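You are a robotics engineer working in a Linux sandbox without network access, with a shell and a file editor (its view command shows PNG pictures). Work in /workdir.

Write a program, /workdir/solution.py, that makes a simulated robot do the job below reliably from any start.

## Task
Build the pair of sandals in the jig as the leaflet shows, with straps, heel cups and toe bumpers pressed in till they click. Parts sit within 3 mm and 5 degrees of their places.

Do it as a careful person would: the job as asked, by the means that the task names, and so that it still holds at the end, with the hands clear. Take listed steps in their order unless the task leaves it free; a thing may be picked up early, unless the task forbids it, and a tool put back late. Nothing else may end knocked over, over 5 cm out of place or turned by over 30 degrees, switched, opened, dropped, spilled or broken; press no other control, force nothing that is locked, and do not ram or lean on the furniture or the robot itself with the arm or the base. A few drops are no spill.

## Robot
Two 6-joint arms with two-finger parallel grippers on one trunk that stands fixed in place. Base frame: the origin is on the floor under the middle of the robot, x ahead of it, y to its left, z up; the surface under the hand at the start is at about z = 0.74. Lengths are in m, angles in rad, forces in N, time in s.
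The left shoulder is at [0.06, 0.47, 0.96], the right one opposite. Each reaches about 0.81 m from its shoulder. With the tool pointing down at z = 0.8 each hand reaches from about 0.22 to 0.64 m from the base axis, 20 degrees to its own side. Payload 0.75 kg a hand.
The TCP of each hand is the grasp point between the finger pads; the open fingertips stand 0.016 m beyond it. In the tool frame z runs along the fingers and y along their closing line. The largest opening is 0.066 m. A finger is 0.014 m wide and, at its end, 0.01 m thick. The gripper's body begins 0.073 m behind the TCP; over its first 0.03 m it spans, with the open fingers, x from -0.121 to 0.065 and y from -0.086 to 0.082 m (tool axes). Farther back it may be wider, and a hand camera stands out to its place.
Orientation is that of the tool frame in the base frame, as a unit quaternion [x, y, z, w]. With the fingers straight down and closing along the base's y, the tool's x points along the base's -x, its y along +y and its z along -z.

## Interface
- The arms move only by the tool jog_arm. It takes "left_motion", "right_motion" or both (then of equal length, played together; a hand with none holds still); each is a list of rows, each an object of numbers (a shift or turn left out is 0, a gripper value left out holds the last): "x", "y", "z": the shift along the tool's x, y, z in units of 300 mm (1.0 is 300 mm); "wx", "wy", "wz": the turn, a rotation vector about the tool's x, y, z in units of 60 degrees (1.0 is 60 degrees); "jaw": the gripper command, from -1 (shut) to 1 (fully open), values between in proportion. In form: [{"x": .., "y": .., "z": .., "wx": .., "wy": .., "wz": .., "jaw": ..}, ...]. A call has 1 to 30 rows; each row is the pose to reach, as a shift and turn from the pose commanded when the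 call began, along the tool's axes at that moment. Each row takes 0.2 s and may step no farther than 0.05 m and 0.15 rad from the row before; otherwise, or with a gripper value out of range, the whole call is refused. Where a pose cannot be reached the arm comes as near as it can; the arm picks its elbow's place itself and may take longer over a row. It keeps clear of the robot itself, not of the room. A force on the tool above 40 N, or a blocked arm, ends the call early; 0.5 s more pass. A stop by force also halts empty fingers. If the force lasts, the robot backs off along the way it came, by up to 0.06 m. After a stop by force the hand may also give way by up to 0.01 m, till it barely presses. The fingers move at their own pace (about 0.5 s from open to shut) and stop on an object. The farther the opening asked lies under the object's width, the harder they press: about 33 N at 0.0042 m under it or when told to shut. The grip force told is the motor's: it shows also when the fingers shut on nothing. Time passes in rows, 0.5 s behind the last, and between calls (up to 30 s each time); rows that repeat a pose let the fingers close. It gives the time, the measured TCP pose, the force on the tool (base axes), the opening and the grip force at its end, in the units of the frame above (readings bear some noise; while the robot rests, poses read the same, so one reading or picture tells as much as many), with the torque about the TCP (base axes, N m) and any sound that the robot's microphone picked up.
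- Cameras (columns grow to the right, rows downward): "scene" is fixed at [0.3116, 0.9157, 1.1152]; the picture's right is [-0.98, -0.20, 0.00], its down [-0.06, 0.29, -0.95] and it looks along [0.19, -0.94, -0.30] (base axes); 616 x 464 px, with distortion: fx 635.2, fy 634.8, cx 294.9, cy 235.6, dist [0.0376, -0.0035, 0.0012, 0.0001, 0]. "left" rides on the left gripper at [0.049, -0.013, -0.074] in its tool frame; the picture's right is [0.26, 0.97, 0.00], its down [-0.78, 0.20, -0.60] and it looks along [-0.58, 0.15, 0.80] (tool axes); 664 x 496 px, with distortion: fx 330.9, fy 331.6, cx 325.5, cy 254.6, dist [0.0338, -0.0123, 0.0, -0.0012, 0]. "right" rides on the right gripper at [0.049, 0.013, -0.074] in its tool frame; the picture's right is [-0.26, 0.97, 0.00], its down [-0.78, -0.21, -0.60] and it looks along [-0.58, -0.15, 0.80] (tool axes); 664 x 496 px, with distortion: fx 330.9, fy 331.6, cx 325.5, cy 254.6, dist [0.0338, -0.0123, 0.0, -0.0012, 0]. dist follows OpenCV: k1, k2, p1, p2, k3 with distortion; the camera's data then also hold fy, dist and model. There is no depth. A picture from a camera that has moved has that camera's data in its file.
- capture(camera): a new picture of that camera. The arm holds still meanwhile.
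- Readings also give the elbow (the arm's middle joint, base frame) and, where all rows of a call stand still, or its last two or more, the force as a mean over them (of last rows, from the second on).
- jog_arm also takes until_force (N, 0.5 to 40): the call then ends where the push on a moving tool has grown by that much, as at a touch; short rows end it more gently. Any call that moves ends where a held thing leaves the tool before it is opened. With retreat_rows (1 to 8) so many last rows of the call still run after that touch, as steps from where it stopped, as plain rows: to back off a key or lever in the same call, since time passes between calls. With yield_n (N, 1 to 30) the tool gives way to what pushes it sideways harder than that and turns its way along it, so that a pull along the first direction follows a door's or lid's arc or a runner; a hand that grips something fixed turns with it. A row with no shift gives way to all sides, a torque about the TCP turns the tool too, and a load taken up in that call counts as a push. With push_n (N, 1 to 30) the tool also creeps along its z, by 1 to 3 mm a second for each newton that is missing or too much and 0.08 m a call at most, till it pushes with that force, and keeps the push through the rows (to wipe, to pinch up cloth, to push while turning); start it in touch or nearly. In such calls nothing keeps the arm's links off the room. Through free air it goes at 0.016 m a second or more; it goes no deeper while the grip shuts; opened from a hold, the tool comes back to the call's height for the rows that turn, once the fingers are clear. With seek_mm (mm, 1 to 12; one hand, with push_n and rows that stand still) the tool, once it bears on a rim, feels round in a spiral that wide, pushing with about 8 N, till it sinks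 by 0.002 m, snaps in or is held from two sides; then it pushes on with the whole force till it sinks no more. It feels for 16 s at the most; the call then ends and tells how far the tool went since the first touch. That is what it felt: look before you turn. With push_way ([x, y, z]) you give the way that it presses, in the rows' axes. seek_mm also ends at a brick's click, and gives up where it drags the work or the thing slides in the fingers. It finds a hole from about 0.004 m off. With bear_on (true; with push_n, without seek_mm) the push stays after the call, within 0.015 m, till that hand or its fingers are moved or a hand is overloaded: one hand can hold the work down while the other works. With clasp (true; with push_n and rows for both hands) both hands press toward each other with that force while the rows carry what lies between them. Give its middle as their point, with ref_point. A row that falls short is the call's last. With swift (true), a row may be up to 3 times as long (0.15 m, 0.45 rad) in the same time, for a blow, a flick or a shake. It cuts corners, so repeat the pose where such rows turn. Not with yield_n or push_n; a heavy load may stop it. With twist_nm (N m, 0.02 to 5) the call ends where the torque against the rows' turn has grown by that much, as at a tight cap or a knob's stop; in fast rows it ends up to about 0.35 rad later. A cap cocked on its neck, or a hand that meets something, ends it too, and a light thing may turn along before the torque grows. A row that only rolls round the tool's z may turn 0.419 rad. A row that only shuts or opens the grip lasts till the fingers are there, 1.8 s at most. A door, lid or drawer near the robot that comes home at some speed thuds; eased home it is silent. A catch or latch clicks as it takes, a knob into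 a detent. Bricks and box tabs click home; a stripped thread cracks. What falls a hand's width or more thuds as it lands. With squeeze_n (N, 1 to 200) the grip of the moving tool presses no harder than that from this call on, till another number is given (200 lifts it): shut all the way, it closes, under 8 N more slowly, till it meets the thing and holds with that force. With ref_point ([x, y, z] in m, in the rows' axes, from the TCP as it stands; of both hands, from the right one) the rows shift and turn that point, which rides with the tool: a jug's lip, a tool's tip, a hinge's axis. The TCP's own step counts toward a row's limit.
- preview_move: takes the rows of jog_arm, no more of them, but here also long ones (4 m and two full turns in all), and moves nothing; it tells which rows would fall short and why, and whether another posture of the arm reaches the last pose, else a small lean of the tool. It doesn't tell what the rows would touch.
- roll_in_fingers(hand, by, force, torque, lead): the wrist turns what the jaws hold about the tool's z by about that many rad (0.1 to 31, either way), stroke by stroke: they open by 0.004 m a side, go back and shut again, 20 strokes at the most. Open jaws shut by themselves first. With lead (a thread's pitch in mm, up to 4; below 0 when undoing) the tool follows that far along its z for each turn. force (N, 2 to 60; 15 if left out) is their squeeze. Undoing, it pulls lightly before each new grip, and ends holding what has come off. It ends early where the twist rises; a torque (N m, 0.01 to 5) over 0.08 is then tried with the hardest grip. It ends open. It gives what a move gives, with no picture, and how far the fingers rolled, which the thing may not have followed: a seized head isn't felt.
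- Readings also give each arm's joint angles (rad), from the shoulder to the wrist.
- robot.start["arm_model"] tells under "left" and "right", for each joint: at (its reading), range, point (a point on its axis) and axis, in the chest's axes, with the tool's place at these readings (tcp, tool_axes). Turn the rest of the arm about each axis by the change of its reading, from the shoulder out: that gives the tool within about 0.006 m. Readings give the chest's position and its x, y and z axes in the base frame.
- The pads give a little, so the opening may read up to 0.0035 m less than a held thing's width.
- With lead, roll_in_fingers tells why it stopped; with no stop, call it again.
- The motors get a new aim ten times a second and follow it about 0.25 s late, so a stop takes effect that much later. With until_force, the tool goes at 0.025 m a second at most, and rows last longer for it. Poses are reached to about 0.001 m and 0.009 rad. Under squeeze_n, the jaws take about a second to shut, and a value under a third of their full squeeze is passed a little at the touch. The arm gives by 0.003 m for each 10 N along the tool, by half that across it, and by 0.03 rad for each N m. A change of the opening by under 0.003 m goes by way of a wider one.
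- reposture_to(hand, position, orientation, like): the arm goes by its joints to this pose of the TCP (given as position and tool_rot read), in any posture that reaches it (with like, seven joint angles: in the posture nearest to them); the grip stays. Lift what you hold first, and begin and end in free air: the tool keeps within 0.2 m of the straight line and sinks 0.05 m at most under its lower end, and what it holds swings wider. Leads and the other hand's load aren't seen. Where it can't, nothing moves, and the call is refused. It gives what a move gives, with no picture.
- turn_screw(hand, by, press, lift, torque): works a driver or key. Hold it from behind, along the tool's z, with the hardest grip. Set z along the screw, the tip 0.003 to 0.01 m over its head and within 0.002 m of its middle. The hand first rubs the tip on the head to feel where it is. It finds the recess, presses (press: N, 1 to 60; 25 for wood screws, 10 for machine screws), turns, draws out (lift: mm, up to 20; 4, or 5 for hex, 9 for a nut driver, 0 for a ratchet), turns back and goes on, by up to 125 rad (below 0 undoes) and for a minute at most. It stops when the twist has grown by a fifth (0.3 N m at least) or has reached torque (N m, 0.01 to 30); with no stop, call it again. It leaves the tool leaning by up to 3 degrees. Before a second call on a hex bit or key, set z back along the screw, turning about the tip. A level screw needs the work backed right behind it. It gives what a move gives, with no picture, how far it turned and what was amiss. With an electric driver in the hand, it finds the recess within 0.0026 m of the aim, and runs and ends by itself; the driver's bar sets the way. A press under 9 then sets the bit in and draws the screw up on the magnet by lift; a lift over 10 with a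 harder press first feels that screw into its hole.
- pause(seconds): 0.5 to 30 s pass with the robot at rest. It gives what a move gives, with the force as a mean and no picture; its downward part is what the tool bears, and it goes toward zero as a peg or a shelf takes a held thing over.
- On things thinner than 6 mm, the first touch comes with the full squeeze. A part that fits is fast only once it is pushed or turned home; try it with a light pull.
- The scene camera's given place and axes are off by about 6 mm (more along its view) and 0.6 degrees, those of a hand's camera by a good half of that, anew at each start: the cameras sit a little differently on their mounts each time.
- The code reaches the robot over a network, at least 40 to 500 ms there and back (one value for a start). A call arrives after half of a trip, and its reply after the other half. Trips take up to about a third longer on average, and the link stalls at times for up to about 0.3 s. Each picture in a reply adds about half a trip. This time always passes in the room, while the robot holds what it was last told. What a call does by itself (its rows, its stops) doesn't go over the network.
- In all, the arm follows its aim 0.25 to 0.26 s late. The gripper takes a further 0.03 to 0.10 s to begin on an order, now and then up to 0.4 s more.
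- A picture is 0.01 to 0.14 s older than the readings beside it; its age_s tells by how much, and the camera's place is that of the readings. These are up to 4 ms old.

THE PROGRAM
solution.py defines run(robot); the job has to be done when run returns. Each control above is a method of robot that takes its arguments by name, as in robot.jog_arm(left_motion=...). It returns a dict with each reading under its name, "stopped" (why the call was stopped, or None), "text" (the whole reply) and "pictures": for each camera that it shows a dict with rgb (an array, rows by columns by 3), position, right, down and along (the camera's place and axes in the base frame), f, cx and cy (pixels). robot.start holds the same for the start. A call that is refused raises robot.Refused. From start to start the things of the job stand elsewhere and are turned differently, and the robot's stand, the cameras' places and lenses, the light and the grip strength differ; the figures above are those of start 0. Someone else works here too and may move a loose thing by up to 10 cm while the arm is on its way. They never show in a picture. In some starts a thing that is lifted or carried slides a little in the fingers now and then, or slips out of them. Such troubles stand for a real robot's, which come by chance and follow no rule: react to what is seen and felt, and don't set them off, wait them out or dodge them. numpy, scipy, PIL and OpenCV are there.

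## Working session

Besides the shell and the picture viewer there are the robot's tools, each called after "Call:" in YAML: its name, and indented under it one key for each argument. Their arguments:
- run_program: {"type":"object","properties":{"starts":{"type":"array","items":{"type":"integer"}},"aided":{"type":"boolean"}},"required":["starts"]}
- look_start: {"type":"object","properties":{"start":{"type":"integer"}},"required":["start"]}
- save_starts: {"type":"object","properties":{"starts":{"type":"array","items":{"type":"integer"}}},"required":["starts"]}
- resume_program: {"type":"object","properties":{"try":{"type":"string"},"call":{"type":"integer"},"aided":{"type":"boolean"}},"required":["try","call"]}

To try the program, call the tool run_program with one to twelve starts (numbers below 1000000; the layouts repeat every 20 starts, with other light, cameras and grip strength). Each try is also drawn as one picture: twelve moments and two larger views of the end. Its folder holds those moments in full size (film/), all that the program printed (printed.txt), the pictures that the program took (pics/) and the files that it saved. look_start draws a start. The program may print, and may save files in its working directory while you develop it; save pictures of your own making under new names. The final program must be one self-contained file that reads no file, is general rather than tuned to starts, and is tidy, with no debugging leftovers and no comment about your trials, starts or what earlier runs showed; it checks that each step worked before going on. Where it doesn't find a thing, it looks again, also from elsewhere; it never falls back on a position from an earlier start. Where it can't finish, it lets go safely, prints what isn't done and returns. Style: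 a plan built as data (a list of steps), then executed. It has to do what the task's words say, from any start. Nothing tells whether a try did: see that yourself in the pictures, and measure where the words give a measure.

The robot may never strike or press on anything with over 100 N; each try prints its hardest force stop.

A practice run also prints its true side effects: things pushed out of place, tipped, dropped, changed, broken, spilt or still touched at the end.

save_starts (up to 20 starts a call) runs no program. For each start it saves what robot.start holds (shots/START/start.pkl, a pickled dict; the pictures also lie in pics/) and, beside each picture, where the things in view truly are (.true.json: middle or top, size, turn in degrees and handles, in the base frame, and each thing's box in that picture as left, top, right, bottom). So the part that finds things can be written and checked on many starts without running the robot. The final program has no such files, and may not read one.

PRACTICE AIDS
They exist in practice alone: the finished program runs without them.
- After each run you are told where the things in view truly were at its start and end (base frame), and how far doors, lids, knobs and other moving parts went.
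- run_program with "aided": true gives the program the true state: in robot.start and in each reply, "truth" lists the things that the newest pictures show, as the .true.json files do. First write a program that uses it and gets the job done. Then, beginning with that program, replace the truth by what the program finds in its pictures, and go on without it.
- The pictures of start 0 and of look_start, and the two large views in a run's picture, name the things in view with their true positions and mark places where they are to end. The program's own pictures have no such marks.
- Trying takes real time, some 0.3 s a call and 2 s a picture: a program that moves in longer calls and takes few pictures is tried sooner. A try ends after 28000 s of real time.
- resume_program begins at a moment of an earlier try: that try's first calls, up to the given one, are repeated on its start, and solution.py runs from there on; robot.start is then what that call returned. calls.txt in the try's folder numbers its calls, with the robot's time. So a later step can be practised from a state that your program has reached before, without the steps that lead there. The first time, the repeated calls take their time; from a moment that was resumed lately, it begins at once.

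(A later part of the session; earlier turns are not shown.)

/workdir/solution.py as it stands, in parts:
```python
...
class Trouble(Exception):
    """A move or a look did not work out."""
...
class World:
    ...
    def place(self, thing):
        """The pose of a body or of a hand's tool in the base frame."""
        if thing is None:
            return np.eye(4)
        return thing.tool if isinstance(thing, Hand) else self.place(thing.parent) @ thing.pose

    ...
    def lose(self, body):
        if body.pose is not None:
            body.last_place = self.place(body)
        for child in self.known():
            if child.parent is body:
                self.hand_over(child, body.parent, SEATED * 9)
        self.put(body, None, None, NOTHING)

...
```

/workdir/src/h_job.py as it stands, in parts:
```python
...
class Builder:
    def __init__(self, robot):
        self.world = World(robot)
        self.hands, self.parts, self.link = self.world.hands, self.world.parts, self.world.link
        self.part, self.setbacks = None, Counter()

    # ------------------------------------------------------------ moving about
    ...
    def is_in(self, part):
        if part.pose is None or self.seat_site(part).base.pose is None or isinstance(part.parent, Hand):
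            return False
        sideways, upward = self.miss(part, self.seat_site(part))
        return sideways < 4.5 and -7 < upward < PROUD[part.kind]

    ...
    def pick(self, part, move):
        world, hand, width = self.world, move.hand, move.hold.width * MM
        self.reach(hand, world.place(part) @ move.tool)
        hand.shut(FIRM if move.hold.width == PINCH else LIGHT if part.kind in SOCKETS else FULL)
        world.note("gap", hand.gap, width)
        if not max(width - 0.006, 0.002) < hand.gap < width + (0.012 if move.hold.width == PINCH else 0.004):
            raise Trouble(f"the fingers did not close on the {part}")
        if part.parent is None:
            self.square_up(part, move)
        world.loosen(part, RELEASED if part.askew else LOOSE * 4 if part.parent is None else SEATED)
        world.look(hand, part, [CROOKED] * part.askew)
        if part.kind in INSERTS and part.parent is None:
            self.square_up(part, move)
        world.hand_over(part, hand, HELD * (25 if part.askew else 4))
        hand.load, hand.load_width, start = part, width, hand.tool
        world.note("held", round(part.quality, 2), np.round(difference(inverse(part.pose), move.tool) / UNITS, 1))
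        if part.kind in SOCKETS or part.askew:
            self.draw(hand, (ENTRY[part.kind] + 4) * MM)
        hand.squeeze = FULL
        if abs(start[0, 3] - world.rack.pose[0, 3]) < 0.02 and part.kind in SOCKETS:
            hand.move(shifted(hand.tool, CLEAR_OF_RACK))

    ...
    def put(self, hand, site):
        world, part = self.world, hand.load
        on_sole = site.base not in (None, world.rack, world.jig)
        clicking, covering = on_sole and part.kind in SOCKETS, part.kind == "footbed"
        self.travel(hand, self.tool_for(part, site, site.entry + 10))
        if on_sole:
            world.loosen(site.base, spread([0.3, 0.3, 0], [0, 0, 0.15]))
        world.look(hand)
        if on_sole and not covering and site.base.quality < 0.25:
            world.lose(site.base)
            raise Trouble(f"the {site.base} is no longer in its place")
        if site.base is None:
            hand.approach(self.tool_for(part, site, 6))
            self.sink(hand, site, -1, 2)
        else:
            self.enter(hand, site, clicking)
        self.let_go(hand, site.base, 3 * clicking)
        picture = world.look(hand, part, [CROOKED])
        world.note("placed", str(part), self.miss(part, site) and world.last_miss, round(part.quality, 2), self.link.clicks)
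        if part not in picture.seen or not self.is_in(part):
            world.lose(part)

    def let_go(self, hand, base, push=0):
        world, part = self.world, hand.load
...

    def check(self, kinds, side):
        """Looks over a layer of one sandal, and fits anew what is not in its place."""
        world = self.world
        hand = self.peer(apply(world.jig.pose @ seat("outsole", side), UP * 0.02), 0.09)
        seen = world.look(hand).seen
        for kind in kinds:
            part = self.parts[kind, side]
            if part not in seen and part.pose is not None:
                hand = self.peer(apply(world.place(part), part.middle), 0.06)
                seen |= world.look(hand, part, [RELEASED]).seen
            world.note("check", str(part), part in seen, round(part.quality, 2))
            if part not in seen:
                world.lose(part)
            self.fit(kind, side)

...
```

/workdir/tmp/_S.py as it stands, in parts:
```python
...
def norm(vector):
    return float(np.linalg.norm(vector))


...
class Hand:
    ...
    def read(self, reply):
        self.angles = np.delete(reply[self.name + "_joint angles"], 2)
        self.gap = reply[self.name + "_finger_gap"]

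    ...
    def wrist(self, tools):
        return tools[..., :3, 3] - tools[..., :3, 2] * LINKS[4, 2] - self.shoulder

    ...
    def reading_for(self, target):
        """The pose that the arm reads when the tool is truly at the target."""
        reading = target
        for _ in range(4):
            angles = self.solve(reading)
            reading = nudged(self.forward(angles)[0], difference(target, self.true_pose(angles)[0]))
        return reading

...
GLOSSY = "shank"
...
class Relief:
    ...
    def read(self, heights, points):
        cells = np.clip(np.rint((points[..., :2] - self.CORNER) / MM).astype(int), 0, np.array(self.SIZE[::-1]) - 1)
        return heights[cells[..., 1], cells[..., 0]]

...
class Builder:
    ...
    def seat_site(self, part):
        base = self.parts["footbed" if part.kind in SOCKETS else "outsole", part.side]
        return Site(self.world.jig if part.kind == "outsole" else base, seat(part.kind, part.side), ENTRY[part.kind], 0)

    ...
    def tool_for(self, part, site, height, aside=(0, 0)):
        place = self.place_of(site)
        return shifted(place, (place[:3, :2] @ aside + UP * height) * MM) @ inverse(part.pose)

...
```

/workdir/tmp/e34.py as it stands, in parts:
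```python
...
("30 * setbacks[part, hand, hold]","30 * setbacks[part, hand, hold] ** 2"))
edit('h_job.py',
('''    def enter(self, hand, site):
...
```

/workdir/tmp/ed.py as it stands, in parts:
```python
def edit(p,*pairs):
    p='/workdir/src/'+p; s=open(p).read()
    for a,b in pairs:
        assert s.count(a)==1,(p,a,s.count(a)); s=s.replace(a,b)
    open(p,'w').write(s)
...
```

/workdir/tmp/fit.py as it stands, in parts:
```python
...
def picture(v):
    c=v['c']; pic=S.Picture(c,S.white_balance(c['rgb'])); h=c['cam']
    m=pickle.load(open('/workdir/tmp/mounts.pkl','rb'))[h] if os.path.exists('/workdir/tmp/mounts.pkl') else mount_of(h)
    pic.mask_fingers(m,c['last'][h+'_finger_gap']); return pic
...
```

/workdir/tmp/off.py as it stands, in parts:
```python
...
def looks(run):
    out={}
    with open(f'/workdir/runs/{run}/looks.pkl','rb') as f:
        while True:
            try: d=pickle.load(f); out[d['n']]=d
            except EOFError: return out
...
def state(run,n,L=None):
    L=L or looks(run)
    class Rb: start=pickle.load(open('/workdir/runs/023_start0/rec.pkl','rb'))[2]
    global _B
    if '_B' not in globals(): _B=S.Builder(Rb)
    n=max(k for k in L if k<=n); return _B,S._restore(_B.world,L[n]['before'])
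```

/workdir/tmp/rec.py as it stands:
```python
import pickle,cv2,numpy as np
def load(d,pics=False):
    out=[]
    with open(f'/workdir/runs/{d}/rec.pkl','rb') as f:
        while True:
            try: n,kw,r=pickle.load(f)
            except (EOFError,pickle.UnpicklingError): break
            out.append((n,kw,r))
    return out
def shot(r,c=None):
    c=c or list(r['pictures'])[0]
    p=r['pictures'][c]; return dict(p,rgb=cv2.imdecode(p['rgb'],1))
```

```bash
cd /workdir/tmp && cat > rch.py <<'EOF'
from off import *
import glob,os,sys
runs=[os.path.basename(os.path.dirname(f)) for p in sys.argv[1:] for f in sorted(glob.glob(f'/workdir/runs/{p}*/looks.pkl'))]
for run in runs:
    try: L=looks(run)
    except Exception as e: continue
    ks=sorted(L); log=open(f'/workdir/runs/{run}/log.txt').read()
    for name in ('left toe bumper','right toe bumper'):
        for a in ks:
            d=L[a]; load=d['before']['hands'][d['hand']]['load']
            if load==name and d['caller']=='line_up':
                try: B,T=state(run,a,L)
                except Exception as e: break
                h=T[d['hand']]; part=T[load]; site=B.seat_site(part)
                t=B.tool_for(part,site,0)
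                pl=re.findall(r'plan '+name+r' (\w+) \[(.*?)\] \((.*?)\) cost (\d+) start (\d+) end (\d+)',log)
                print(run,name[0],h.name[0],'reach %.3f'%np.linalg.norm(h.wrist(h.reading_for(t))),'tilt %.0f'%np.degrees(np.arctan2(-t[2,0],-t[2,2])),'xy',t[:2,3].round(3),[(p[1].split()[-2],p[2],p[3],p[4],p[5]) for p in pl[:1]])
                break
EOF
python rch.py 025 026 027 028 029 032 033 035 2>&1 | grep " l [lr] " | cut -c1-160
```

```text
027_start22 l l reach 0.579 tilt 42 xy [ 0.535 -0.005] [('0.', '42, 0', '33', '16', '17')]
027_start23 l l reach 0.577 tilt 46 xy [0.555 0.009] [('0.', '44, 0', '35', '18', '18')]
027_start27 l l reach 0.576 tilt 46 xy [ 0.528 -0.01 ] [('0.', '44, 0', '35', '17', '17')]
027_start30 l l reach 0.580 tilt 40 xy [ 0.553 -0.003] [('0.', '40, 0', '31', '15', '16')]
027_start31 l l reach 0.572 tilt 48 xy [0.549 0.002] [('0.', '42, 0', '33', '17', '17')]
027_start34 l l reach 0.578 tilt 44 xy [ 0.54  -0.002] [('0.', '44, 0', '35', '17', '18')]
027_start35 l l reach 0.577 tilt 44 xy [0.544 0.01 ] [('0.', '44, 0', '35', '18', '18')]
027_start36 l l reach 0.576 tilt 42 xy [0.545 0.031] [('0.', '40, 0', '31', '16', '16')]
027_start37 l l reach 0.578 tilt 44 xy [0.532 0.002] [('0.', '42, 0', '33', '17', '17')]
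027_start38 l l reach 0.578 tilt 43 xy [0.548 0.003] [('0.', '42, 0', '33', '17', '17')]
027_start39 l l reach 0.580 tilt 44 xy [0.548 0.015] [('0.', '42, 0', '33', '17', '17')]
028_start25 l l reach 0.575 tilt 54 xy [ 0.545 -0.003] [('0.', '54, 0', '48', '25', '23')]
028_start41 l l reach 0.581 tilt 42 xy [0.551 0.007] [('0.', '42, 0', '33', '17', '17')]
028_start42 l l reach 0.577 tilt 36 xy [ 0.535 -0.001] [('0.', '40, 0', '31', '15', '16')]
028_start43 l l reach 0.577 tilt 45 xy [0.552 0.011] [('0.', '44, 0', '35', '18', '18')]
028_start44 l l reach 0.584 tilt 40 xy [ 0.542 -0.013] [('0.', '40, 0', '31', '15', '16')]
028_start46 l l reach 0.583 tilt 40 xy [0.553 0.025] [('0.', '40, 0', '31', '16', '16')]
028_start47 l l reach 0.580 tilt 44 xy [0.548 0.001] [('0.', '42, 0', '35', '18', '17')]
028_start48 l l reach 0.576 tilt 37 xy [ 0.546 -0.013] [('0.', '40, 0', '31', '15', '15')]
028_start49 l l reach 0.578 tilt 45 xy [ 0.534 -0.006] [('0.', '44, 0', '35', '17', '18')]
028_start52 l l reach 0.580 tilt 42 xy [0.551 0.012] [('0.', '42, 0', '33', '17', '17')]
028_start53 l l reach 0.580 tilt 41 xy [0.543 0.012] [('0.', '40, 0', '31', '16', '16')]
028_start54 l l reach 0.570 tilt 42 xy [ 0.548 -0.   ] [('0.', '44, 0', '35', '18', '18')]
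029_start60 l l reach 0.581 tilt 41 xy [0.546 0.024] [('0.', '40, 0', '31', '16', '16')]
029_start61 l l reach 0.577 tilt 42 xy [0.55 0.01] [('0.', '42, 0', '33', '17', '17')]
029_start62 l l reach 0.580 tilt 41 xy [ 0.551 -0.008] [('0.', '40, 0', '31', '16', '16')]
029_start63 l l reach 0.577 tilt 45 xy [0.552 0.011] [('0.', '44, 0', '35', '18', '18')]
029_start64 l l reach 0.575 tilt 42 xy [0.544 0.004] [('0.', '40, 0', '31', '16', '16')]
029_start65 l l reach 0.553 tilt 55 xy [ 0.542 -0.006] [('0.', '54, 0', '46', '24', '22')]
029_start66 l l reach 0.579 tilt 42 xy [0.551 0.027] [('0.', '40, 0', '31', '16', '16')]
029_start67 l l reach 0.579 tilt 46 xy [ 0.525 -0.012] [('0.', '44, 0', '35', '17', '17')]
029_start68 l l reach 0.580 tilt 41 xy [ 0.535 -0.006] [('0.', '40, 0', '31', '15', '16')]
029_start69 l l reach 0.580 tilt 44 xy [ 0.539 -0.007] [('0.', '44, 0', '35', '17', '17')]
029_start70 l l reach 0.579 tilt 40 xy [ 0.55  -0.001] [('0.', '40, 0', '31', '15', '16')]
029_start73 l l reach 0.581 tilt 41 xy [0.539 0.006] [('0.', '40, 0', '31', '16', '16')]
032_start115 l l reach 0.580 tilt 44 xy [0.543 0.009] [('0.', '44, 0', '35', '18', '18')]
032_start120 l l reach 0.579 tilt 41 xy [0.543 0.022] [('0.', '40, 0', '31', '16', '16')]
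033_start74 l l reach 0.578 tilt 45 xy [0.559 0.002] [('0.', '44, 0', '35', '18', '18')]
033_start75 l l reach 0.578 tilt 44 xy [0.542 0.009] [('0.', '42, 0', '35', '18', '17')]
033_start76 l l reach 0.579 tilt 41 xy [0.548 0.035] [('0.', '40, 0', '31', '16', '16')]
033_start77 l l reach 0.582 tilt 41 xy [0.537 0.005] [('0.', '42, 0', '33', '17', '17')]
033_start79 l l reach 0.581 tilt 44 xy [0.552 0.01 ] [('0.', '44, 0', '35', '18', '18')]
035_start77 l l reach 0.587 tilt 24 xy [0.547 0.016] [('0.', '124, 0', '1256', '369', '15')]
```

```bash
cd /workdir && cp -r src tmp/src_037 && cd tmp && cat > e38.py <<'EOF'
from ed import edit
edit('h_job.py',
('''        if part not in picture.seen or not self.is_in(part):
            world.lose(part)

    def let_go''','''        if part not in picture.seen or part.kind == GLOSSY or not self.is_in(part):
            world.lose(part)

    def let_go'''),
('''        self.part, self.setbacks = None, Counter()
''','''        self.part, self.setbacks, self.picks = None, Counter(), 0
'''),
('''        hand.load, hand.load_width, start = part, width, hand.tool
''','''        hand.load, hand.load_width, start = part, width, hand.tool
        self.picks += 1
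'''),
('''    def check(self, kinds, side):
        """Looks over a layer of one sandal, and fits anew what is not in its place."""
        world = self.world
''','''    def check(self, kinds, side):
        """Goes over a layer of one sandal until a round passes in which no part has to be picked up again."""
        for _ in range(3):
            picks = self.picks
            self.go_over(kinds, side)
            if self.picks == picks:
                return
        raise Trouble("the parts do not stay in their places")

    def go_over(self, kinds, side):
        """Looks over a layer of one sandal, and fits anew what is not in its place."""
        world = self.world
'''))
EOF
python e38.py && cd .. && python mk.py final && awk 'length>120' solution.py | wc -l && cp solution.py tmp/final_038.py && diff tmp/final_036.py tmp/final_038.py; cat src/a_head.py | head -40
```

```text
1917 lines
0
877a878,880
> # The sides of this part mirror what is round it. Its outline fits less well, and a wrong pose may fit better.
> GLOSSY = "shank"
> 
1074c1077
<         if fit and fit.quality > GOOD - 0.1 * (body.kind == "shank") and fit.count > 12:
---
>         if fit and fit.quality > GOOD - 0.1 * (body.kind == GLOSSY) and fit.count > 12:
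1108c1111,1112
<             self.track(picture, hand, hand.load, [SLID, CROOKED])
---
>             if hand.load.kind != GLOSSY or not self.track(picture, hand, hand.load):
>                 self.track(picture, hand, hand.load, [SLID, CROOKED])
1433c1437
<         self.part, self.setbacks = None, Counter()
---
>         self.part, self.setbacks, self.picks = None, Counter(), 0
1659a1664
>         self.picks += 1
1739c1744
<         if part not in picture.seen or not self.is_in(part):
---
>         if part not in picture.seen or part.kind == GLOSSY or not self.is_in(part):
1831a1837,1845
>         """Goes over a layer of one sandal until a round passes in which no part has to be picked up again."""
>         for _ in range(3):
>             picks = self.picks
>             self.go_over(kinds, side)
>             if self.picks == picks:
>                 return
>         raise Trouble("the parts do not stay in their places")
> 
>     def go_over(self, kinds, side):
"""Builds the pair of sandals in the jig, in the order of the leaflet."""
import itertools
from collections import Counter, namedtuple
from contextlib import suppress

import cv2
import numpy as np
from scipy.interpolate import CubicSpline
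from scipy.spatial.transform import Rotation

MM = 0.001
DEG = np.pi / 180
TABLE = 0.74
UP = np.array([0.0, 0.0, 1.0])
UNITS = np.repeat([MM, DEG], 3)  # note


# ---------------------------------------------------------------- poses (4 x 4 matrices)

def rot(vector):
    return cv2.Rodrigues(np.array(vector, float))[0]


def rotvec(matrix):
    return Rotation.from_matrix(matrix).as_rotvec()


def rx(angle):
    return rot([angle, 0, 0])


def ry(angle):
    return rot([0, angle, 0])


def rz(angle):
    return rot([0, 0, angle])


def pose(position=(0, 0, 0), axes=None):
```

Call:
run_program:
  starts: [136,137,138,139,140,141,142,143,144,145,146,147]

```text
start 136: the program ran to its end; ended at 1179 s after 574 calls; force stops 0; side effects: none; picture: runs/038_start136/film.png
truly, at the start (base frame, m): left outsole middle [0.48, 0.133, 0.746], turned -4.0 degrees; left footbed middle [0.429, 0.255, 0.746], turned 6.0 degrees; heel cushion middle [0.361, 0.377, 0.75], turned -33.0 degrees; ball cushion middle [0.447, 0.383, 0.75], turned -24.0 degrees; shank middle [0.522, 0.336, 0.747], turned -14.0 degrees; right outsole middle [0.441, -0.227, 0.746], turned 3.0 degrees; right footbed middle [0.434, -0.363, 0.746], turned 2.0 degrees; heel cushion middle [0.382, -0.456, 0.75], turned -8.0 degrees; ball cushion middle [0.449, -0.472, 0.75], turned -28.0 degrees; shank middle [0.527, -0.455, 0.747], turned -27.0 degrees; heel cup middle [0.64, -0.007, 0.77], turned 0.0 degrees; toe bumper middle [0.64, 0.076, 0.762], turned 0.0 degrees; instep strap middle [0.64, 0.159, 0.777], turned 0.0 degrees; middle strap middle [0.64, 0.242, 0.772], turned 0.0 degrees; toe strap middle [0.64, 0.325, 0.768], turned 0.0 degrees; heel cup middle [0.64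, -0.093, 0.77], turned 0.0 degrees
truly, at the end (base frame, m): left outsole middle [0.464, 0.01, 0.751], turned 0.0 degrees; left footbed middle [0.464, 0.011, 0.763], turned 0.0 degrees; heel cushion middle [0.4, 0.013, 0.76], turned -22.0 degrees; ball cushion middle [0.501, 0.011, 0.76], turned 0.0 degrees; right outsole middle [0.464, -0.11, 0.751], turned -1.0 degrees; right footbed middle [0.464, -0.11, 0.763], turned -1.0 degrees; heel cushion middle [0.399, -0.112, 0.76], turned -3.0 degrees; ball cushion middle [0.5, -0.11, 0.76], turned -1.0 degrees; heel cup middle [0.378, 0.012, 0.777], turned -1.0 degrees; toe bumper middle [0.551, 0.006, 0.769], turned -1.0 degrees; instep strap middle [0.451, 0.013, 0.784], turned 0.0 degrees; middle strap middle [0.483, 0.012, 0.779], turned 0.0 degrees; toe strap middle [0.515, 0.009, 0.774], turned 0.0 degrees; heel cup middle [0.378, -0.111, 0.777], turned -1.0 degrees; toe bumper middle [0.551, -0.106, 0.769], turned -1.0 degrees; instep strap middle [0.451, -0.112, 0.784], turned -1.0 degrees
Trouble: the right heel cup slipped from the fingers.
Both sandals are built.

start 137: the program ran to its end; ended at 1226 s after 517 calls; force stops 0; side effects: none; picture: runs/038_start137/film.png
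truly, at the start (base frame, m): left outsole middle [0.461, 0.141, 0.746], turned 0.0 degrees; left footbed middle [0.445, 0.269, 0.746], turned 0.0 degrees; heel cushion middle [0.351, 0.368, 0.75], turned -12.0 degrees; ball cushion middle [0.441, 0.363, 0.75], turned 19.0 degrees; shank middle [0.552, 0.363, 0.747], turned 5.0 degrees; right outsole middle [0.441, -0.221, 0.746], turned -2.0 degrees; right footbed middle [0.44, -0.323, 0.746], turned 5.0 degrees; heel cushion middle [0.338, -0.48, 0.75], turned 11.0 degrees; ball cushion middle [0.448, -0.427, 0.75], turned 15.0 degrees; shank middle [0.522, -0.413, 0.747], turned -6.0 degrees; heel cup middle [0.64, -0.007, 0.77], turned 0.0 degrees; toe bumper middle [0.64, 0.076, 0.762], turned 0.0 degrees; instep strap middle [0.64, 0.159, 0.777], turned 0.0 degrees; middle strap middle [0.64, 0.242, 0.772], turned 0.0 degrees; toe strap middle [0.64, 0.325, 0.768], turned 0.0 degrees; heel cup middle [0.64, -0.093, 0.77], turned 0.0 degrees
truly, at the end (base frame, m): left outsole middle [0.464, 0.01, 0.751], turned 1.0 degrees; left footbed middle [0.464, 0.01, 0.763], turned 1.0 degrees; heel cushion middle [0.399, 0.012, 0.76], turned -4.0 degrees; ball cushion middle [0.5, 0.011, 0.76], turned 1.0 degrees; right outsole middle [0.464, -0.111, 0.751], turned 0.0 degrees; right footbed middle [0.464, -0.111, 0.763], turned 0.0 degrees; heel cushion middle [0.399, -0.113, 0.76], turned 23.0 degrees; ball cushion middle [0.501, -0.111, 0.76], turned -1.0 degrees; heel cup middle [0.378, 0.011, 0.777], turned 1.0 degrees; toe bumper middle [0.551, 0.006, 0.769], turned 1.0 degrees; instep strap middle [0.451, 0.012, 0.784], turned 1.0 degrees; middle strap middle [0.483, 0.012, 0.779], turned 1.0 degrees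; toe strap middle [0.515, 0.009, 0.774], turned 1.0 degrees; heel cup middle [0.378, -0.112, 0.777], turned 0.0 degrees; toe bumper middle [0.551, -0.106, 0.769], turned 0.0 degrees; instep strap middle [0.451, -0.113, 0.784], turned 0.0 degrees
Both sandals are built.

start 138: the program ran to its end; ended at 1185 s after 518 calls; force stops 0; side effects: none; picture: runs/038_start138/film.png
truly, at the start (base frame, m): left outsole middle [0.493, 0.152, 0.746], turned -3.0 degrees; left footbed middle [0.488, 0.265, 0.746], turned 4.0 degrees; heel cushion middle [0.342, 0.258, 0.75], turned 2.0 degrees; ball cushion middle [0.453, 0.375, 0.75], turned 11.0 degrees; shank middle [0.564, 0.366, 0.747], turned 3.0 degrees; right outsole middle [0.453, -0.256, 0.746], turned 1.0 degrees; right footbed middle [0.428, -0.363, 0.746], turned -4.0 degrees; heel cushion middle [0.404, -0.493, 0.75], turned -11.0 degrees; ball cushion middle [0.464, -0.489, 0.75], turned -38.0 degrees; shank middle [0.491, -0.439, 0.747], turned 25.0 degrees; heel cup middle [0.64, -0.007, 0.77], turned 0.0 degrees; toe bumper middle [0.64, 0.076, 0.762], turned 0.0 degrees; instep strap middle [0.64, 0.159, 0.777], turned 0.0 degrees; middle strap middle [0.64, 0.242, 0.772], turned 0.0 degrees; toe strap middle [0.64, 0.325, 0.768], turned 0.0 degrees; heel cup middle [0.64, -0.093, 0.77], turned 0.0 degrees
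truly, at the end (base frame, m): left outsole middle [0.464, 0.01, 0.751], turned 1.0 degrees; left footbed middle [0.464, 0.01, 0.763], turned 1.0 degrees; heel cushion middle [0.399, 0.012, 0.76], turned -1.0 degrees; ball cushion middle [0.501, 0.01, 0.76], turned 1.0 degrees; right outsole middle [0.464, -0.11, 0.751], turned 0.0 degrees; right footbed middle [0.464, -0.11, 0.763], turned 0.0 degrees; heel cushion middle [0.4, -0.112, 0.76], turned -23.0 degrees; ball cushion middle [0.501, -0.11, 0.76], turned -1.0 degrees; heel cup middle [0.378, 0.011, 0.777], turned 0.0 degrees; toe bumper middle [0.551, 0.006, 0.769], turned 1.0 degrees; instep strap middle [0.451, 0.012, 0.784], turned 1.0 degrees; middle strap middle [0.483, 0.012, 0.779], turned 1.0 degrees; toe strap middle [0.515, 0.009, 0.774], turned 1.0 degrees; heel cup middle [0.378, -0.112, 0.777], turned 0.0 degrees; toe bumper middle [0.551, -0.106, 0.769], turned -1.0 degrees; instep strap middle [0.451, -0.113, 0.784], turned -1.0 degrees
Both sandals are built.

start 139: the program ran to its end; ended at 1367 s after 582 calls; force stops 0; side effects: none; picture: runs/038_start139/film.png
truly, at the start (base frame, m): left outsole middle [0.496, 0.141, 0.746], turned 1.0 degrees; left footbed middle [0.487, 0.256, 0.746], turned -4.0 degrees; heel cushion middle [0.345, 0.351, 0.75], turned 23.0 degrees; ball cushion middle [0.503, 0.388, 0.75], turned 4.0 degrees; shank middle [0.409, 0.346, 0.747], turned -29.0 degrees; right outsole middle [0.427, -0.256, 0.746], turned 1.0 degrees; right footbed middle [0.461, -0.358, 0.746], turned 3.0 degrees; heel cushion middle [0.383, -0.438, 0.75], turned -16.0 degrees; ball cushion middle [0.436, -0.459, 0.75], turned 22.0 degrees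; shank middle [0.52, -0.467, 0.747], turned -21.0 degrees; heel cup middle [0.64, -0.007, 0.77], turned 0.0 degrees; toe bumper middle [0.64, 0.076, 0.762], turned 0.0 degrees; instep strap middle [0.64, 0.159, 0.777], turned 0.0 degrees; middle strap middle [0.64, 0.242, 0.772], turned 0.0 degrees; toe strap middle [0.64, 0.325, 0.768], turned 0.0 degrees; heel cup middle [0.64, -0.093, 0.77], turned 0.0 degrees
truly, at the end (base frame, m): left outsole middle [0.465, 0.01, 0.751], turned 1.0 degrees; left footbed middle [0.465, 0.01, 0.763], turned 1.0 degrees; heel cushion middle [0.4, 0.012, 0.76], turned 23.0 degrees; ball cushion middle [0.501, 0.01, 0.76], turned 1.0 degrees; right outsole middle [0.464, -0.11, 0.751], turned 0.0 degrees; right footbed middle [0.464, -0.111, 0.763], turned 0.0 degrees; heel cushion middle [0.399, -0.112, 0.76], turned -23.0 degrees; ball cushion middle [0.501, -0.111, 0.76], turned 0.0 degrees; heel cup middle [0.378, 0.011, 0.777], turned 0.0 degrees; toe bumper middle [0.551, 0.006, 0.769], turned 1.0 degrees; instep strap middle [0.451, 0.012, 0.784], turned 1.0 degrees; middle strap middle [0.483, 0.012, 0.779], turned 1.0 degrees; toe strap middle [0.515, 0.009, 0.774], turned 1.0 degrees; heel cup middle [0.378, -0.112, 0.777], turned 0.0 degrees; toe bumper middle [0.551, -0.106, 0.769], turned 0.0 degrees; instep strap middle [0.451, -0.113, 0.784], turned 0.0 degrees
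Trouble: the right outsole slipped from the fingers.
Trouble: the left middle strap slipped from the fingers.
Both sandals are built.

start 140: the program ran to its end; ended at 1154 s after 552 calls; force stops 0; side effects: none; picture: runs/038_start140/film.png
truly, at the start (base frame, m): left outsole middle [0.487, 0.14, 0.746], turned -4.0 degrees; left footbed middle [0.445, 0.25, 0.746], turned -10.0 degrees; heel cushion middle [0.517, 0.38, 0.75], turned 15.0 degrees; ball cushion middle [0.579, 0.366, 0.75], turned 7.0 degrees; shank middle [0.464, 0.372, 0.747], turned -29.0 degrees; right outsole middle [0.482, -0.233, 0.746], turned -4.0 degrees; right footbed middle [0.48, -0.358, 0.746], turned 10.0 degrees; heel cushion middle [0.343, -0.425, 0.75], turned 29.0 degrees; ball cushion middle [0.455, -0.483, 0.75], turned 1.0 degrees; shank middle [0.467, -0.441, 0.747], turned 24.0 degrees; heel cup middle [0.64, -0.007, 0.77], turned 0.0 degrees; toe bumper middle [0.64, 0.076, 0.762], turned 0.0 degrees; instep strap middle [0.64, 0.159, 0.777], turned 0.0 degrees; middle strap middle [0.64, 0.242, 0.772], turned 0.0 degrees; toe strap middle [0.64, 0.325, 0.768], turned 0.0 degrees; heel cup middle [0.64, -0.093, 0.77], turned 0.0 degrees
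truly, at the end (base frame, m): left outsole middle [0.464, 0.01, 0.751], turned 0.0 degrees; left footbed middle [0.464, 0.01, 0.763], turned 1.0 degrees; heel cushion middle [0.4, 0.012, 0.76], turned 19.0 degrees; ball cushion middle [0.501, 0.011, 0.76], turned 1.0 degrees; right outsole middle [0.464, -0.11, 0.751], turned 0.0 degrees; right footbed middle [0.465, -0.11, 0.763], turned 0.0 degrees; heel cushion middle [0.4, -0.112, 0.76], turned 22.0 degrees; ball cushion middle [0.501, -0.11, 0.76], turned -1.0 degrees; heel cup middle [0.378, 0.012, 0.777], turned 1.0 degrees; toe bumper middle [0.551, 0.006, 0.769], turned 0.0 degrees; instep strap middle [0.451, 0.013, 0.784], turned 1.0 degrees; middle strap middle [0.483, 0.012, 0.779], turned 1.0 degrees; toe strap middle [0.515, 0.009, 0.774], turned 1.0 degrees; heel cup middle [0.378, -0.112, 0.777], turned -1.0 degrees; toe bumper middle [0.551, -0.106, 0.769], turned 0.0 degrees; instep strap middle [0.451, -0.113, 0.784], turned -1.0 degrees
Both sandals are built.

start 141: the program ran to its end; ended at 1086 s after 506 calls; force stops 0; side effects: none; picture: runs/038_start141/film.png
truly, at the start (base frame, m): left outsole middle [0.469, 0.135, 0.746], turned 1.0 degrees; left footbed middle [0.428, 0.257, 0.746], turned 8.0 degrees; heel cushion middle [0.356, 0.366, 0.75], turned 2.0 degrees; ball cushion middle [0.415, 0.388, 0.75], turned 22.0 degrees; shank middle [0.585, 0.354, 0.747], turned -19.0 degrees; right outsole middle [0.451, -0.249, 0.746], turned 2.0 degrees; right footbed middle [0.438, -0.359, 0.746], turned 10.0 degrees; heel cushion middle [0.386, -0.485, 0.75], turned -12.0 degrees; ball cushion middle [0.437, -0.47, 0.75], turned 3.0 degrees; shank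 middle [0.557, -0.475, 0.747], turned 11.0 degrees; heel cup middle [0.64, -0.007, 0.77], turned 0.0 degrees; toe bumper middle [0.64, 0.076, 0.762], turned 0.0 degrees; instep strap middle [0.64, 0.159, 0.777], turned 0.0 degrees; middle strap middle [0.64, 0.242, 0.772], turned 0.0 degrees; toe strap middle [0.64, 0.325, 0.768], turned 0.0 degrees; heel cup middle [0.64, -0.093, 0.77], turned 0.0 degrees
truly, at the end (base frame, m): left outsole middle [0.464, 0.01, 0.751], turned 0.0 degrees; left footbed middle [0.464, 0.011, 0.763], turned 0.0 degrees; heel cushion middle [0.4, 0.012, 0.76], turned 5.0 degrees; ball cushion middle [0.501, 0.01, 0.76], turned 1.0 degrees; right outsole middle [0.464, -0.11, 0.751], turned -1.0 degrees; right footbed middle [0.464, -0.11, 0.763], turned -1.0 degrees; heel cushion middle [0.399, -0.112, 0.76], turned -23.0 degrees; ball cushion middle [0.5, -0.111, 0.76], turned -1.0 degrees; heel cup middle [0.378, 0.012, 0.777], turned 0.0 degrees; toe bumper middle [0.551, 0.006, 0.769], turned 0.0 degrees; instep strap middle [0.451, 0.013, 0.784], turned 1.0 degrees; middle strap middle [0.483, 0.012, 0.779], turned 1.0 degrees; toe strap middle [0.515, 0.009, 0.774], turned 1.0 degrees; heel cup middle [0.378, -0.112, 0.777], turned 0.0 degrees; toe bumper middle [0.551, -0.106, 0.769], turned 0.0 degrees; instep strap middle [0.451, -0.113, 0.784], turned -1.0 degrees
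Trouble: the right outsole slipped from the fingers.
Both sandals are built.

start 142: the program ran to its end; ended at 964 s after 471 calls; force stops 0; side effects: none; picture: runs/038_start142/film.png
truly, at the start (base frame, m): left outsole middle [0.439, 0.132, 0.746], turned -3.0 degrees; left footbed middle [0.439, 0.242, 0.746], turned 9.0 degrees; heel cushion middle [0.36, 0.371, 0.75], turned 4.0 degrees; ball cushion middle [0.477, 0.375, 0.75], turned -14.0 degrees; shank middle [0.573, 0.323, 0.747], turned 23.0 degrees; right outsole middle [0.46, -0.241, 0.746], turned -2.0 degrees; right footbed middle [0.455, -0.344, 0.746], turned -2.0 degrees; heel cushion middle [0.427, -0.468, 0.75], turned -11.0 degrees; ball cushion middle [0.479, -0.49, 0.75], turned 9.0 degrees; shank middle [0.562, -0.458, 0.747], turned -6.0 degrees; heel cup middle [0.64, -0.007, 0.77], turned 0.0 degrees; toe bumper middle [0.64, 0.076, 0.762], turned 0.0 degrees; instep strap middle [0.64, 0.159, 0.777], turned 0.0 degrees; middle strap middle [0.64, 0.242, 0.772], turned 0.0 degrees; toe strap middle [0.64, 0.325, 0.768], turned 0.0 degrees; heel cup middle [0.64, -0.093, 0.77], turned 0.0 degrees
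truly, at the end (base frame, m): left outsole middle [0.464, 0.01, 0.751], turned 1.0 degrees; left footbed middle [0.464, 0.01, 0.763], turned 1.0 degrees; heel cushion middle [0.399, 0.012, 0.76], turned 11.0 degrees; ball cushion middle [0.5, 0.01, 0.76], turned 1.0 degrees; right outsole middle [0.464, -0.11, 0.751], turned -1.0 degrees; right footbed middle [0.464, -0.11, 0.763], turned 0.0 degrees; heel cushion middle [0.399, -0.112, 0.76], turned -16.0 degrees; ball cushion middle [0.5, -0.111, 0.76], turned 0.0 degrees; heel cup middle [0.378, 0.011, 0.777], turned 0.0 degrees; toe bumper middle [0.551, 0.006, 0.769], turned 1.0 degrees; instep strap middle [0.451, 0.012, 0.784], turned 1.0 degrees; middle strap middle [0.483, 0.012, 0.779], turned 1.0 degrees; toe strap middle [0.515, 0.009, 0.774], turned 1.0 degrees; heel cup middle [0.378, -0.112, 0.777], turned 0.0 degrees; toe bumper middle [0.551, -0.106, 0.769], turned -1.0 degrees; instep strap middle [0.451, -0.113, 0.784], turned 0.0 degrees
Both sandals are built.

start 143: the program ran to its end; ended at 1019 s after 504 calls; force stops 0; side effects: none; picture: runs/038_start143/film.png
truly, at the start (base frame, m): left outsole middle [0.492, 0.15, 0.746], turned -1.0 degrees; left footbed middle [0.443, 0.256, 0.746], turned 0.0 degrees; heel cushion middle [0.406, 0.362, 0.75], turned 16.0 degrees; ball cushion middle [0.451, 0.355, 0.75], turned 1.0 degrees; shank middle [0.5, 0.391, 0.747], turned 6.0 degrees; right outsole middle [0.437, -0.227, 0.746], turned 0.0 degrees; right footbed middle [0.434, -0.37, 0.746], turned -3.0 degrees; heel cushion middle [0.37, -0.441, 0.75], turned -4.0 degrees; ball cushion middle [0.415, -0.487, 0.75], turned 11.0 degrees; shank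 middle [0.529, -0.485, 0.747], turned -4.0 degrees; heel cup middle [0.64, -0.007, 0.77], turned 0.0 degrees; toe bumper middle [0.64, 0.076, 0.762], turned 0.0 degrees; instep strap middle [0.64, 0.159, 0.777], turned 0.0 degrees; middle strap middle [0.64, 0.242, 0.772], turned 0.0 degrees; toe strap middle [0.64, 0.325, 0.768], turned 0.0 degrees; heel cup middle [0.64, -0.093, 0.77], turned 0.0 degrees
truly, at the end (base frame, m): left outsole middle [0.464, 0.01, 0.751], turned 0.0 degrees; left footbed middle [0.464, 0.01, 0.763], turned 1.0 degrees; heel cushion middle [0.399, 0.012, 0.76], turned 23.0 degrees; ball cushion middle [0.5, 0.01, 0.76], turned 1.0 degrees; right outsole middle [0.464, -0.11, 0.751], turned 0.0 degrees; right footbed middle [0.464, -0.11, 0.763], turned 0.0 degrees; heel cushion middle [0.4, -0.112, 0.76], turned -3.0 degrees; ball cushion middle [0.5, -0.11, 0.76], turned -1.0 degrees; heel cup middle [0.378, 0.012, 0.777], turned 1.0 degrees; toe bumper middle [0.551, 0.006, 0.769], turned 1.0 degrees; instep strap middle [0.451, 0.013, 0.784], turned 1.0 degrees; middle strap middle [0.483, 0.012, 0.779], turned 1.0 degrees; toe strap middle [0.515, 0.009, 0.774], turned 1.0 degrees; heel cup middle [0.378, -0.112, 0.777], turned 0.0 degrees; toe bumper middle [0.551, -0.106, 0.769], turned -1.0 degrees; instep strap middle [0.451, -0.113, 0.784], turned -1.0 degrees
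Trouble: the left toe strap slipped from the fingers.
Both sandals are built.

start 144: the program ran to its end; ended at 1291 s after 545 calls; force stops 0; side effects: none; picture: runs/038_start144/film.png
truly, at the start (base frame, m): left outsole middle [0.489, 0.149, 0.746], turned 4.0 degrees; left footbed middle [0.496, 0.268, 0.746], turned -5.0 degrees; heel cushion middle [0.356, 0.262, 0.75], turned -23.0 degrees; ball cushion middle [0.459, 0.361, 0.75], turned -21.0 degrees; shank middle [0.559, 0.366, 0.747], turned -14.0 degrees; right outsole middle [0.507, -0.221, 0.746], turned 0.0 degrees; right footbed middle [0.437, -0.356, 0.746], turned -12.0 degrees; heel cushion middle [0.438, -0.493, 0.75], turned 9.0 degrees; ball cushion middle [0.579, -0.432, 0.75], turned 9.0 degrees; shank middle [0.534, -0.471, 0.747], turned 2.0 degrees; heel cup middle [0.64, -0.007, 0.77], turned 0.0 degrees; toe bumper middle [0.64, 0.076, 0.762], turned 0.0 degrees; instep strap middle [0.64, 0.159, 0.777], turned 0.0 degrees; middle strap middle [0.64, 0.242, 0.772], turned 0.0 degrees; toe strap middle [0.64, 0.325, 0.768], turned 0.0 degrees; heel cup middle [0.64, -0.093, 0.77], turned 0.0 degrees
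truly, at the end (base frame, m): left outsole middle [0.464, 0.01, 0.751], turned 0.0 degrees; left footbed middle [0.464, 0.01, 0.763], turned 0.0 degrees; heel cushion middle [0.399, 0.012, 0.76], turned -22.0 degrees; ball cushion middle [0.5, 0.01, 0.76], turned 1.0 degrees; right outsole middle [0.464, -0.11, 0.751], turned 0.0 degrees; right footbed middle [0.464, -0.111, 0.763], turned 0.0 degrees; heel cushion middle [0.4, -0.112, 0.76], turned 19.0 degrees; ball cushion middle [0.501, -0.111, 0.76], turned -1.0 degrees; heel cup middle [0.378, 0.012, 0.777], turned 0.0 degrees; toe bumper middle [0.551, 0.006, 0.769], turned 1.0 degrees; instep strap middle [0.451, 0.013, 0.784], turned 1.0 degrees; middle strap middle [0.483, 0.012, 0.779], turned 0.0 degrees; toe strap middle [0.515, 0.009, 0.774], turned 1.0 degrees; heel cup middle [0.378, -0.112, 0.777], turned 0.0 degrees; toe bumper middle [0.551, -0.106, 0.769], turned 0.0 degrees; instep strap middle [0.451, -0.113, 0.784], turned -1.0 degrees
Both sandals are built.

start 145: the program ran to its end; ended at 1010 s after 504 calls; force stops 0; side effects: none; picture: runs/038_start145/film.png
truly, at the start (base frame, m): left outsole middle [0.505, 0.134, 0.746], turned 5.0 degrees; left footbed middle [0.428, 0.262, 0.746], turned -4.0 degrees; heel cushion middle [0.47, 0.394, 0.75], turned 30.0 degrees; ball cushion middle [0.459, 0.344, 0.75], turned 7.0 degrees; shank middle [0.573, 0.373, 0.747], turned -25.0 degrees; right outsole middle [0.475, -0.237, 0.746], turned 7.0 degrees; right footbed middle [0.449, -0.364, 0.746], turned -1.0 degrees; heel cushion middle [0.44, -0.492, 0.75], turned -12.0 degrees; ball cushion middle [0.431, -0.434, 0.75], turned -28.0 degrees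; shank middle [0.553, -0.467, 0.747], turned 14.0 degrees; heel cup middle [0.64, -0.007, 0.77], turned 0.0 degrees; toe bumper middle [0.64, 0.076, 0.762], turned 0.0 degrees; instep strap middle [0.64, 0.159, 0.777], turned 0.0 degrees; middle strap middle [0.64, 0.242, 0.772], turned 0.0 degrees; toe strap middle [0.64, 0.325, 0.768], turned 0.0 degrees; heel cup middle [0.64, -0.093, 0.77], turned 0.0 degrees
truly, at the end (base frame, m): left outsole middle [0.464, 0.01, 0.751], turned 1.0 degrees; left footbed middle [0.464, 0.01, 0.763], turned 1.0 degrees; heel cushion middle [0.4, 0.011, 0.76], turned 38.0 degrees; ball cushion middle [0.501, 0.011, 0.76], turned 1.0 degrees; right outsole middle [0.464, -0.111, 0.751], turned 0.0 degrees; right footbed middle [0.464, -0.111, 0.763], turned 0.0 degrees; heel cushion middle [0.399, -0.113, 0.76], turned -7.0 degrees; ball cushion middle [0.5, -0.111, 0.76], turned -1.0 degrees; heel cup middle [0.378, 0.011, 0.777], turned 0.0 degrees; toe bumper middle [0.551, 0.006, 0.769], turned 1.0 degrees; instep strap middle [0.451, 0.012, 0.784], turned 1.0 degrees; middle strap middle [0.483, 0.012, 0.779], turned 1.0 degrees; toe strap middle [0.515, 0.009, 0.774], turned 1.0 degrees; heel cup middle [0.378, -0.112, 0.777], turned 0.0 degrees; toe bumper middle [0.551, -0.106, 0.769], turned -1.0 degrees; instep strap middle [0.451, -0.113, 0.784], turned -1.0 degrees
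Both sandals are built.

start 146: the program ran to its end; ended at 1116 s after 546 calls; force stops 0; side effects: none; picture: runs/038_start146/film.png
truly, at the start (base frame, m): left outsole middle [0.429, 0.13, 0.746], turned -1.0 degrees; left footbed middle [0.458, 0.257, 0.746], turned -10.0 degrees; heel cushion middle [0.354, 0.383, 0.75], turned -20.0 degrees; ball cushion middle [0.424, 0.341, 0.75], turned -4.0 degrees; shank middle [0.483, 0.336, 0.747], turned -10.0 degrees; right outsole middle [0.458, -0.247, 0.746], turned 6.0 degrees; right footbed middle [0.459, -0.367, 0.746], turned 1.0 degrees; heel cushion middle [0.378, -0.457, 0.75], turned 15.0 degrees; ball cushion middle [0.441, -0.483, 0.75], turned -20.0 degrees; shank middle [0.463, -0.435, 0.747], turned -7.0 degrees; heel cup middle [0.64, -0.007, 0.77], turned 0.0 degrees; toe bumper middle [0.64, 0.076, 0.762], turned 0.0 degrees; instep strap middle [0.64, 0.159, 0.777], turned 0.0 degrees; middle strap middle [0.64, 0.242, 0.772], turned 0.0 degrees; toe strap middle [0.64, 0.325, 0.768], turned 0.0 degrees; heel cup middle [0.64, -0.093, 0.77], turned 0.0 degrees
truly, at the end (base frame, m): left outsole middle [0.464, 0.01, 0.751], turned 0.0 degrees; left footbed middle [0.464, 0.01, 0.763], turned 1.0 degrees; heel cushion middle [0.4, 0.012, 0.76], turned -6.0 degrees; ball cushion middle [0.5, 0.011, 0.76], turned 0.0 degrees; right outsole middle [0.464, -0.11, 0.751], turned -1.0 degrees; right footbed middle [0.464, -0.11, 0.763], turned 0.0 degrees; heel cushion middle [0.399, -0.112, 0.76], turned 2.0 degrees; ball cushion middle [0.5, -0.11, 0.76], turned 0.0 degrees; heel cup middle [0.378, 0.012, 0.777], turned 0.0 degrees; toe bumper middle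 [0.551, 0.006, 0.769], turned 1.0 degrees; instep strap middle [0.451, 0.013, 0.784], turned 1.0 degrees; middle strap middle [0.483, 0.012, 0.779], turned 0.0 degrees; toe strap middle [0.515, 0.009, 0.774], turned 1.0 degrees; heel cup middle [0.378, -0.111, 0.777], turned 0.0 degrees; toe bumper middle [0.551, -0.106, 0.769], turned 0.0 degrees; instep strap middle [0.451, -0.112, 0.784], turned -1.0 degrees
Trouble: the left footbed slipped from the fingers.
Trouble: the left footbed slipped from the fingers.
Both sandals are built.

start 147: the program ran to its end; ended at 983 s after 479 calls; force stops 0; side effects: none; picture: runs/038_start147/film.png
truly, at the start (base frame, m): left outsole middle [0.469, 0.154, 0.746], turned 2.0 degrees; left footbed middle [0.444, 0.272, 0.746], turned -2.0 degrees; heel cushion middle [0.38, 0.354, 0.75], turned 39.0 degrees; ball cushion middle [0.452, 0.356, 0.75], turned -20.0 degrees; shank middle [0.558, 0.369, 0.747], turned -18.0 degrees; right outsole middle [0.5, -0.239, 0.746], turned 8.0 degrees; right footbed middle [0.426, -0.35, 0.746], turned 3.0 degrees; heel cushion middle [0.365, -0.44, 0.75], turned 24.0 degrees; ball cushion middle [0.501, -0.48, 0.75], turned -36.0 degrees; shank middle [0.589, -0.435, 0.747], turned 23.0 degrees; heel cup middle [0.64, -0.007, 0.77], turned 0.0 degrees; toe bumper middle [0.64, 0.076, 0.762], turned 0.0 degrees; instep strap middle [0.64, 0.159, 0.777], turned 0.0 degrees; middle strap middle [0.64, 0.242, 0.772], turned 0.0 degrees; toe strap middle [0.64, 0.325, 0.768], turned 0.0 degrees; heel cup middle [0.64, -0.093, 0.77], turned 0.0 degrees
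truly, at the end (base frame, m): left outsole middle [0.464, 0.01, 0.751], turned 0.0 degrees; left footbed middle [0.464, 0.01, 0.763], turned 0.0 degrees; heel cushion middle [0.399, 0.013, 0.76], turned 34.0 degrees; ball cushion middle [0.5, 0.011, 0.76], turned 1.0 degrees; right outsole middle [0.465, -0.11, 0.751], turned 0.0 degrees; right footbed middle [0.465, -0.11, 0.763], turned -1.0 degrees; heel cushion middle [0.401, -0.111, 0.76], turned 21.0 degrees; ball cushion middle [0.502, -0.11, 0.76], turned -1.0 degrees; heel cup middle [0.378, 0.012, 0.777], turned 1.0 degrees; toe bumper middle [0.551, 0.006, 0.769], turned 1.0 degrees; instep strap middle [0.451, 0.013, 0.784], turned 1.0 degrees; middle strap middle [0.483, 0.012, 0.779], turned 1.0 degrees; toe strap middle [0.515, 0.009, 0.774], turned 1.0 degrees; heel cup middle [0.379, -0.111, 0.777], turned -1.0 degrees; toe bumper middle [0.551, -0.106, 0.769], turned -1.0 degrees; instep strap middle [0.451, -0.112, 0.784], turned -1.0 degrees
Both sandals are built.
```

```bash
cd /workdir && cat tmp/ends.py tmp/shanks.py && python tmp/ends.py 038; python tmp/shanks.py 038
```

```text
import sys,glob,cv2,numpy as np,json
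runs=sorted(glob.glob(f'/workdir/runs/{sys.argv[1]}_*'))
def frac(im,lo,hi):
    h=cv2.cvtColor(im,cv2.COLOR_BGR2HSV); return cv2.inRange(h,lo,hi).mean()/255
A=[];B=[]
for r in runs:
    ps=sorted(glob.glob(r+'/pics/*.png'),key=lambda p:int(p.split('/')[-1].split('_')[0]))
    row=[]
    for cam in('left','right'):
        im=cv2.imread([p for p in ps if p.endswith(cam+'.png')][-1]); im=im[0:400,132:532]
        im=cv2.resize(im,(260,260),interpolation=cv2.INTER_AREA); cv2.putText(im,r[-3:]+' '+cam,(4,16),0,.55,(255,255,255),2); row.append(im)
    A.append(np.hstack(row))
A+=[A[0]*0]*(-len(A)%3)
cv2.imwrite('/workdir/tmp/ends.png',np.vstack([np.hstack(A[i:i+3]) for i in range(0,len(A),3)]))
import sys,glob,cv2,numpy as np,json
runs=sorted(glob.glob(f'/workdir/runs/{sys.argv[1]}_*'))
A=[]
for r in runs:
    ps=sorted(glob.glob(r+'/pics/*.png'),key=lambda p:int(p.split('/')[-1].split('_')[0]))
    row=[]
    for cam in('left','right'):
        own=[p for p in ps if p.endswith(cam+'.png')]
        def pose(p):
            j=json.load(open(p[:-4]+'.json')); return np.r_[j['position'],0.1*np.array(j['along'])]
        own=[p for p in own if int(p.split('/')[-1].split('_')[0])>20]
        ref=pose(own[-1]); n=len(own)
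        d=[np.linalg.norm(pose(p)-ref) for p in own[:int(n*.6)]]
        best=min(d); p=[q for q,x in zip(own,d) if x<best+0.004][0]
        im=cv2.imread(p)[0:400,132:532]
        im=cv2.resize(im,(260,260),interpolation=cv2.INTER_AREA); cv2.putText(im,r[-3:]+' '+p.split('/')[-1][:-4],(4,16),0,.55,(255,255,255),2); row.append(im)
    A.append(np.hstack(row))
A+=[A[0]*0]*(-len(A)%3)
cv2.imwrite('/workdir/tmp/shanks.png',np.vstack([np.hstack(A[i:i+3]) for i in range(0,len(A),3)]))
```

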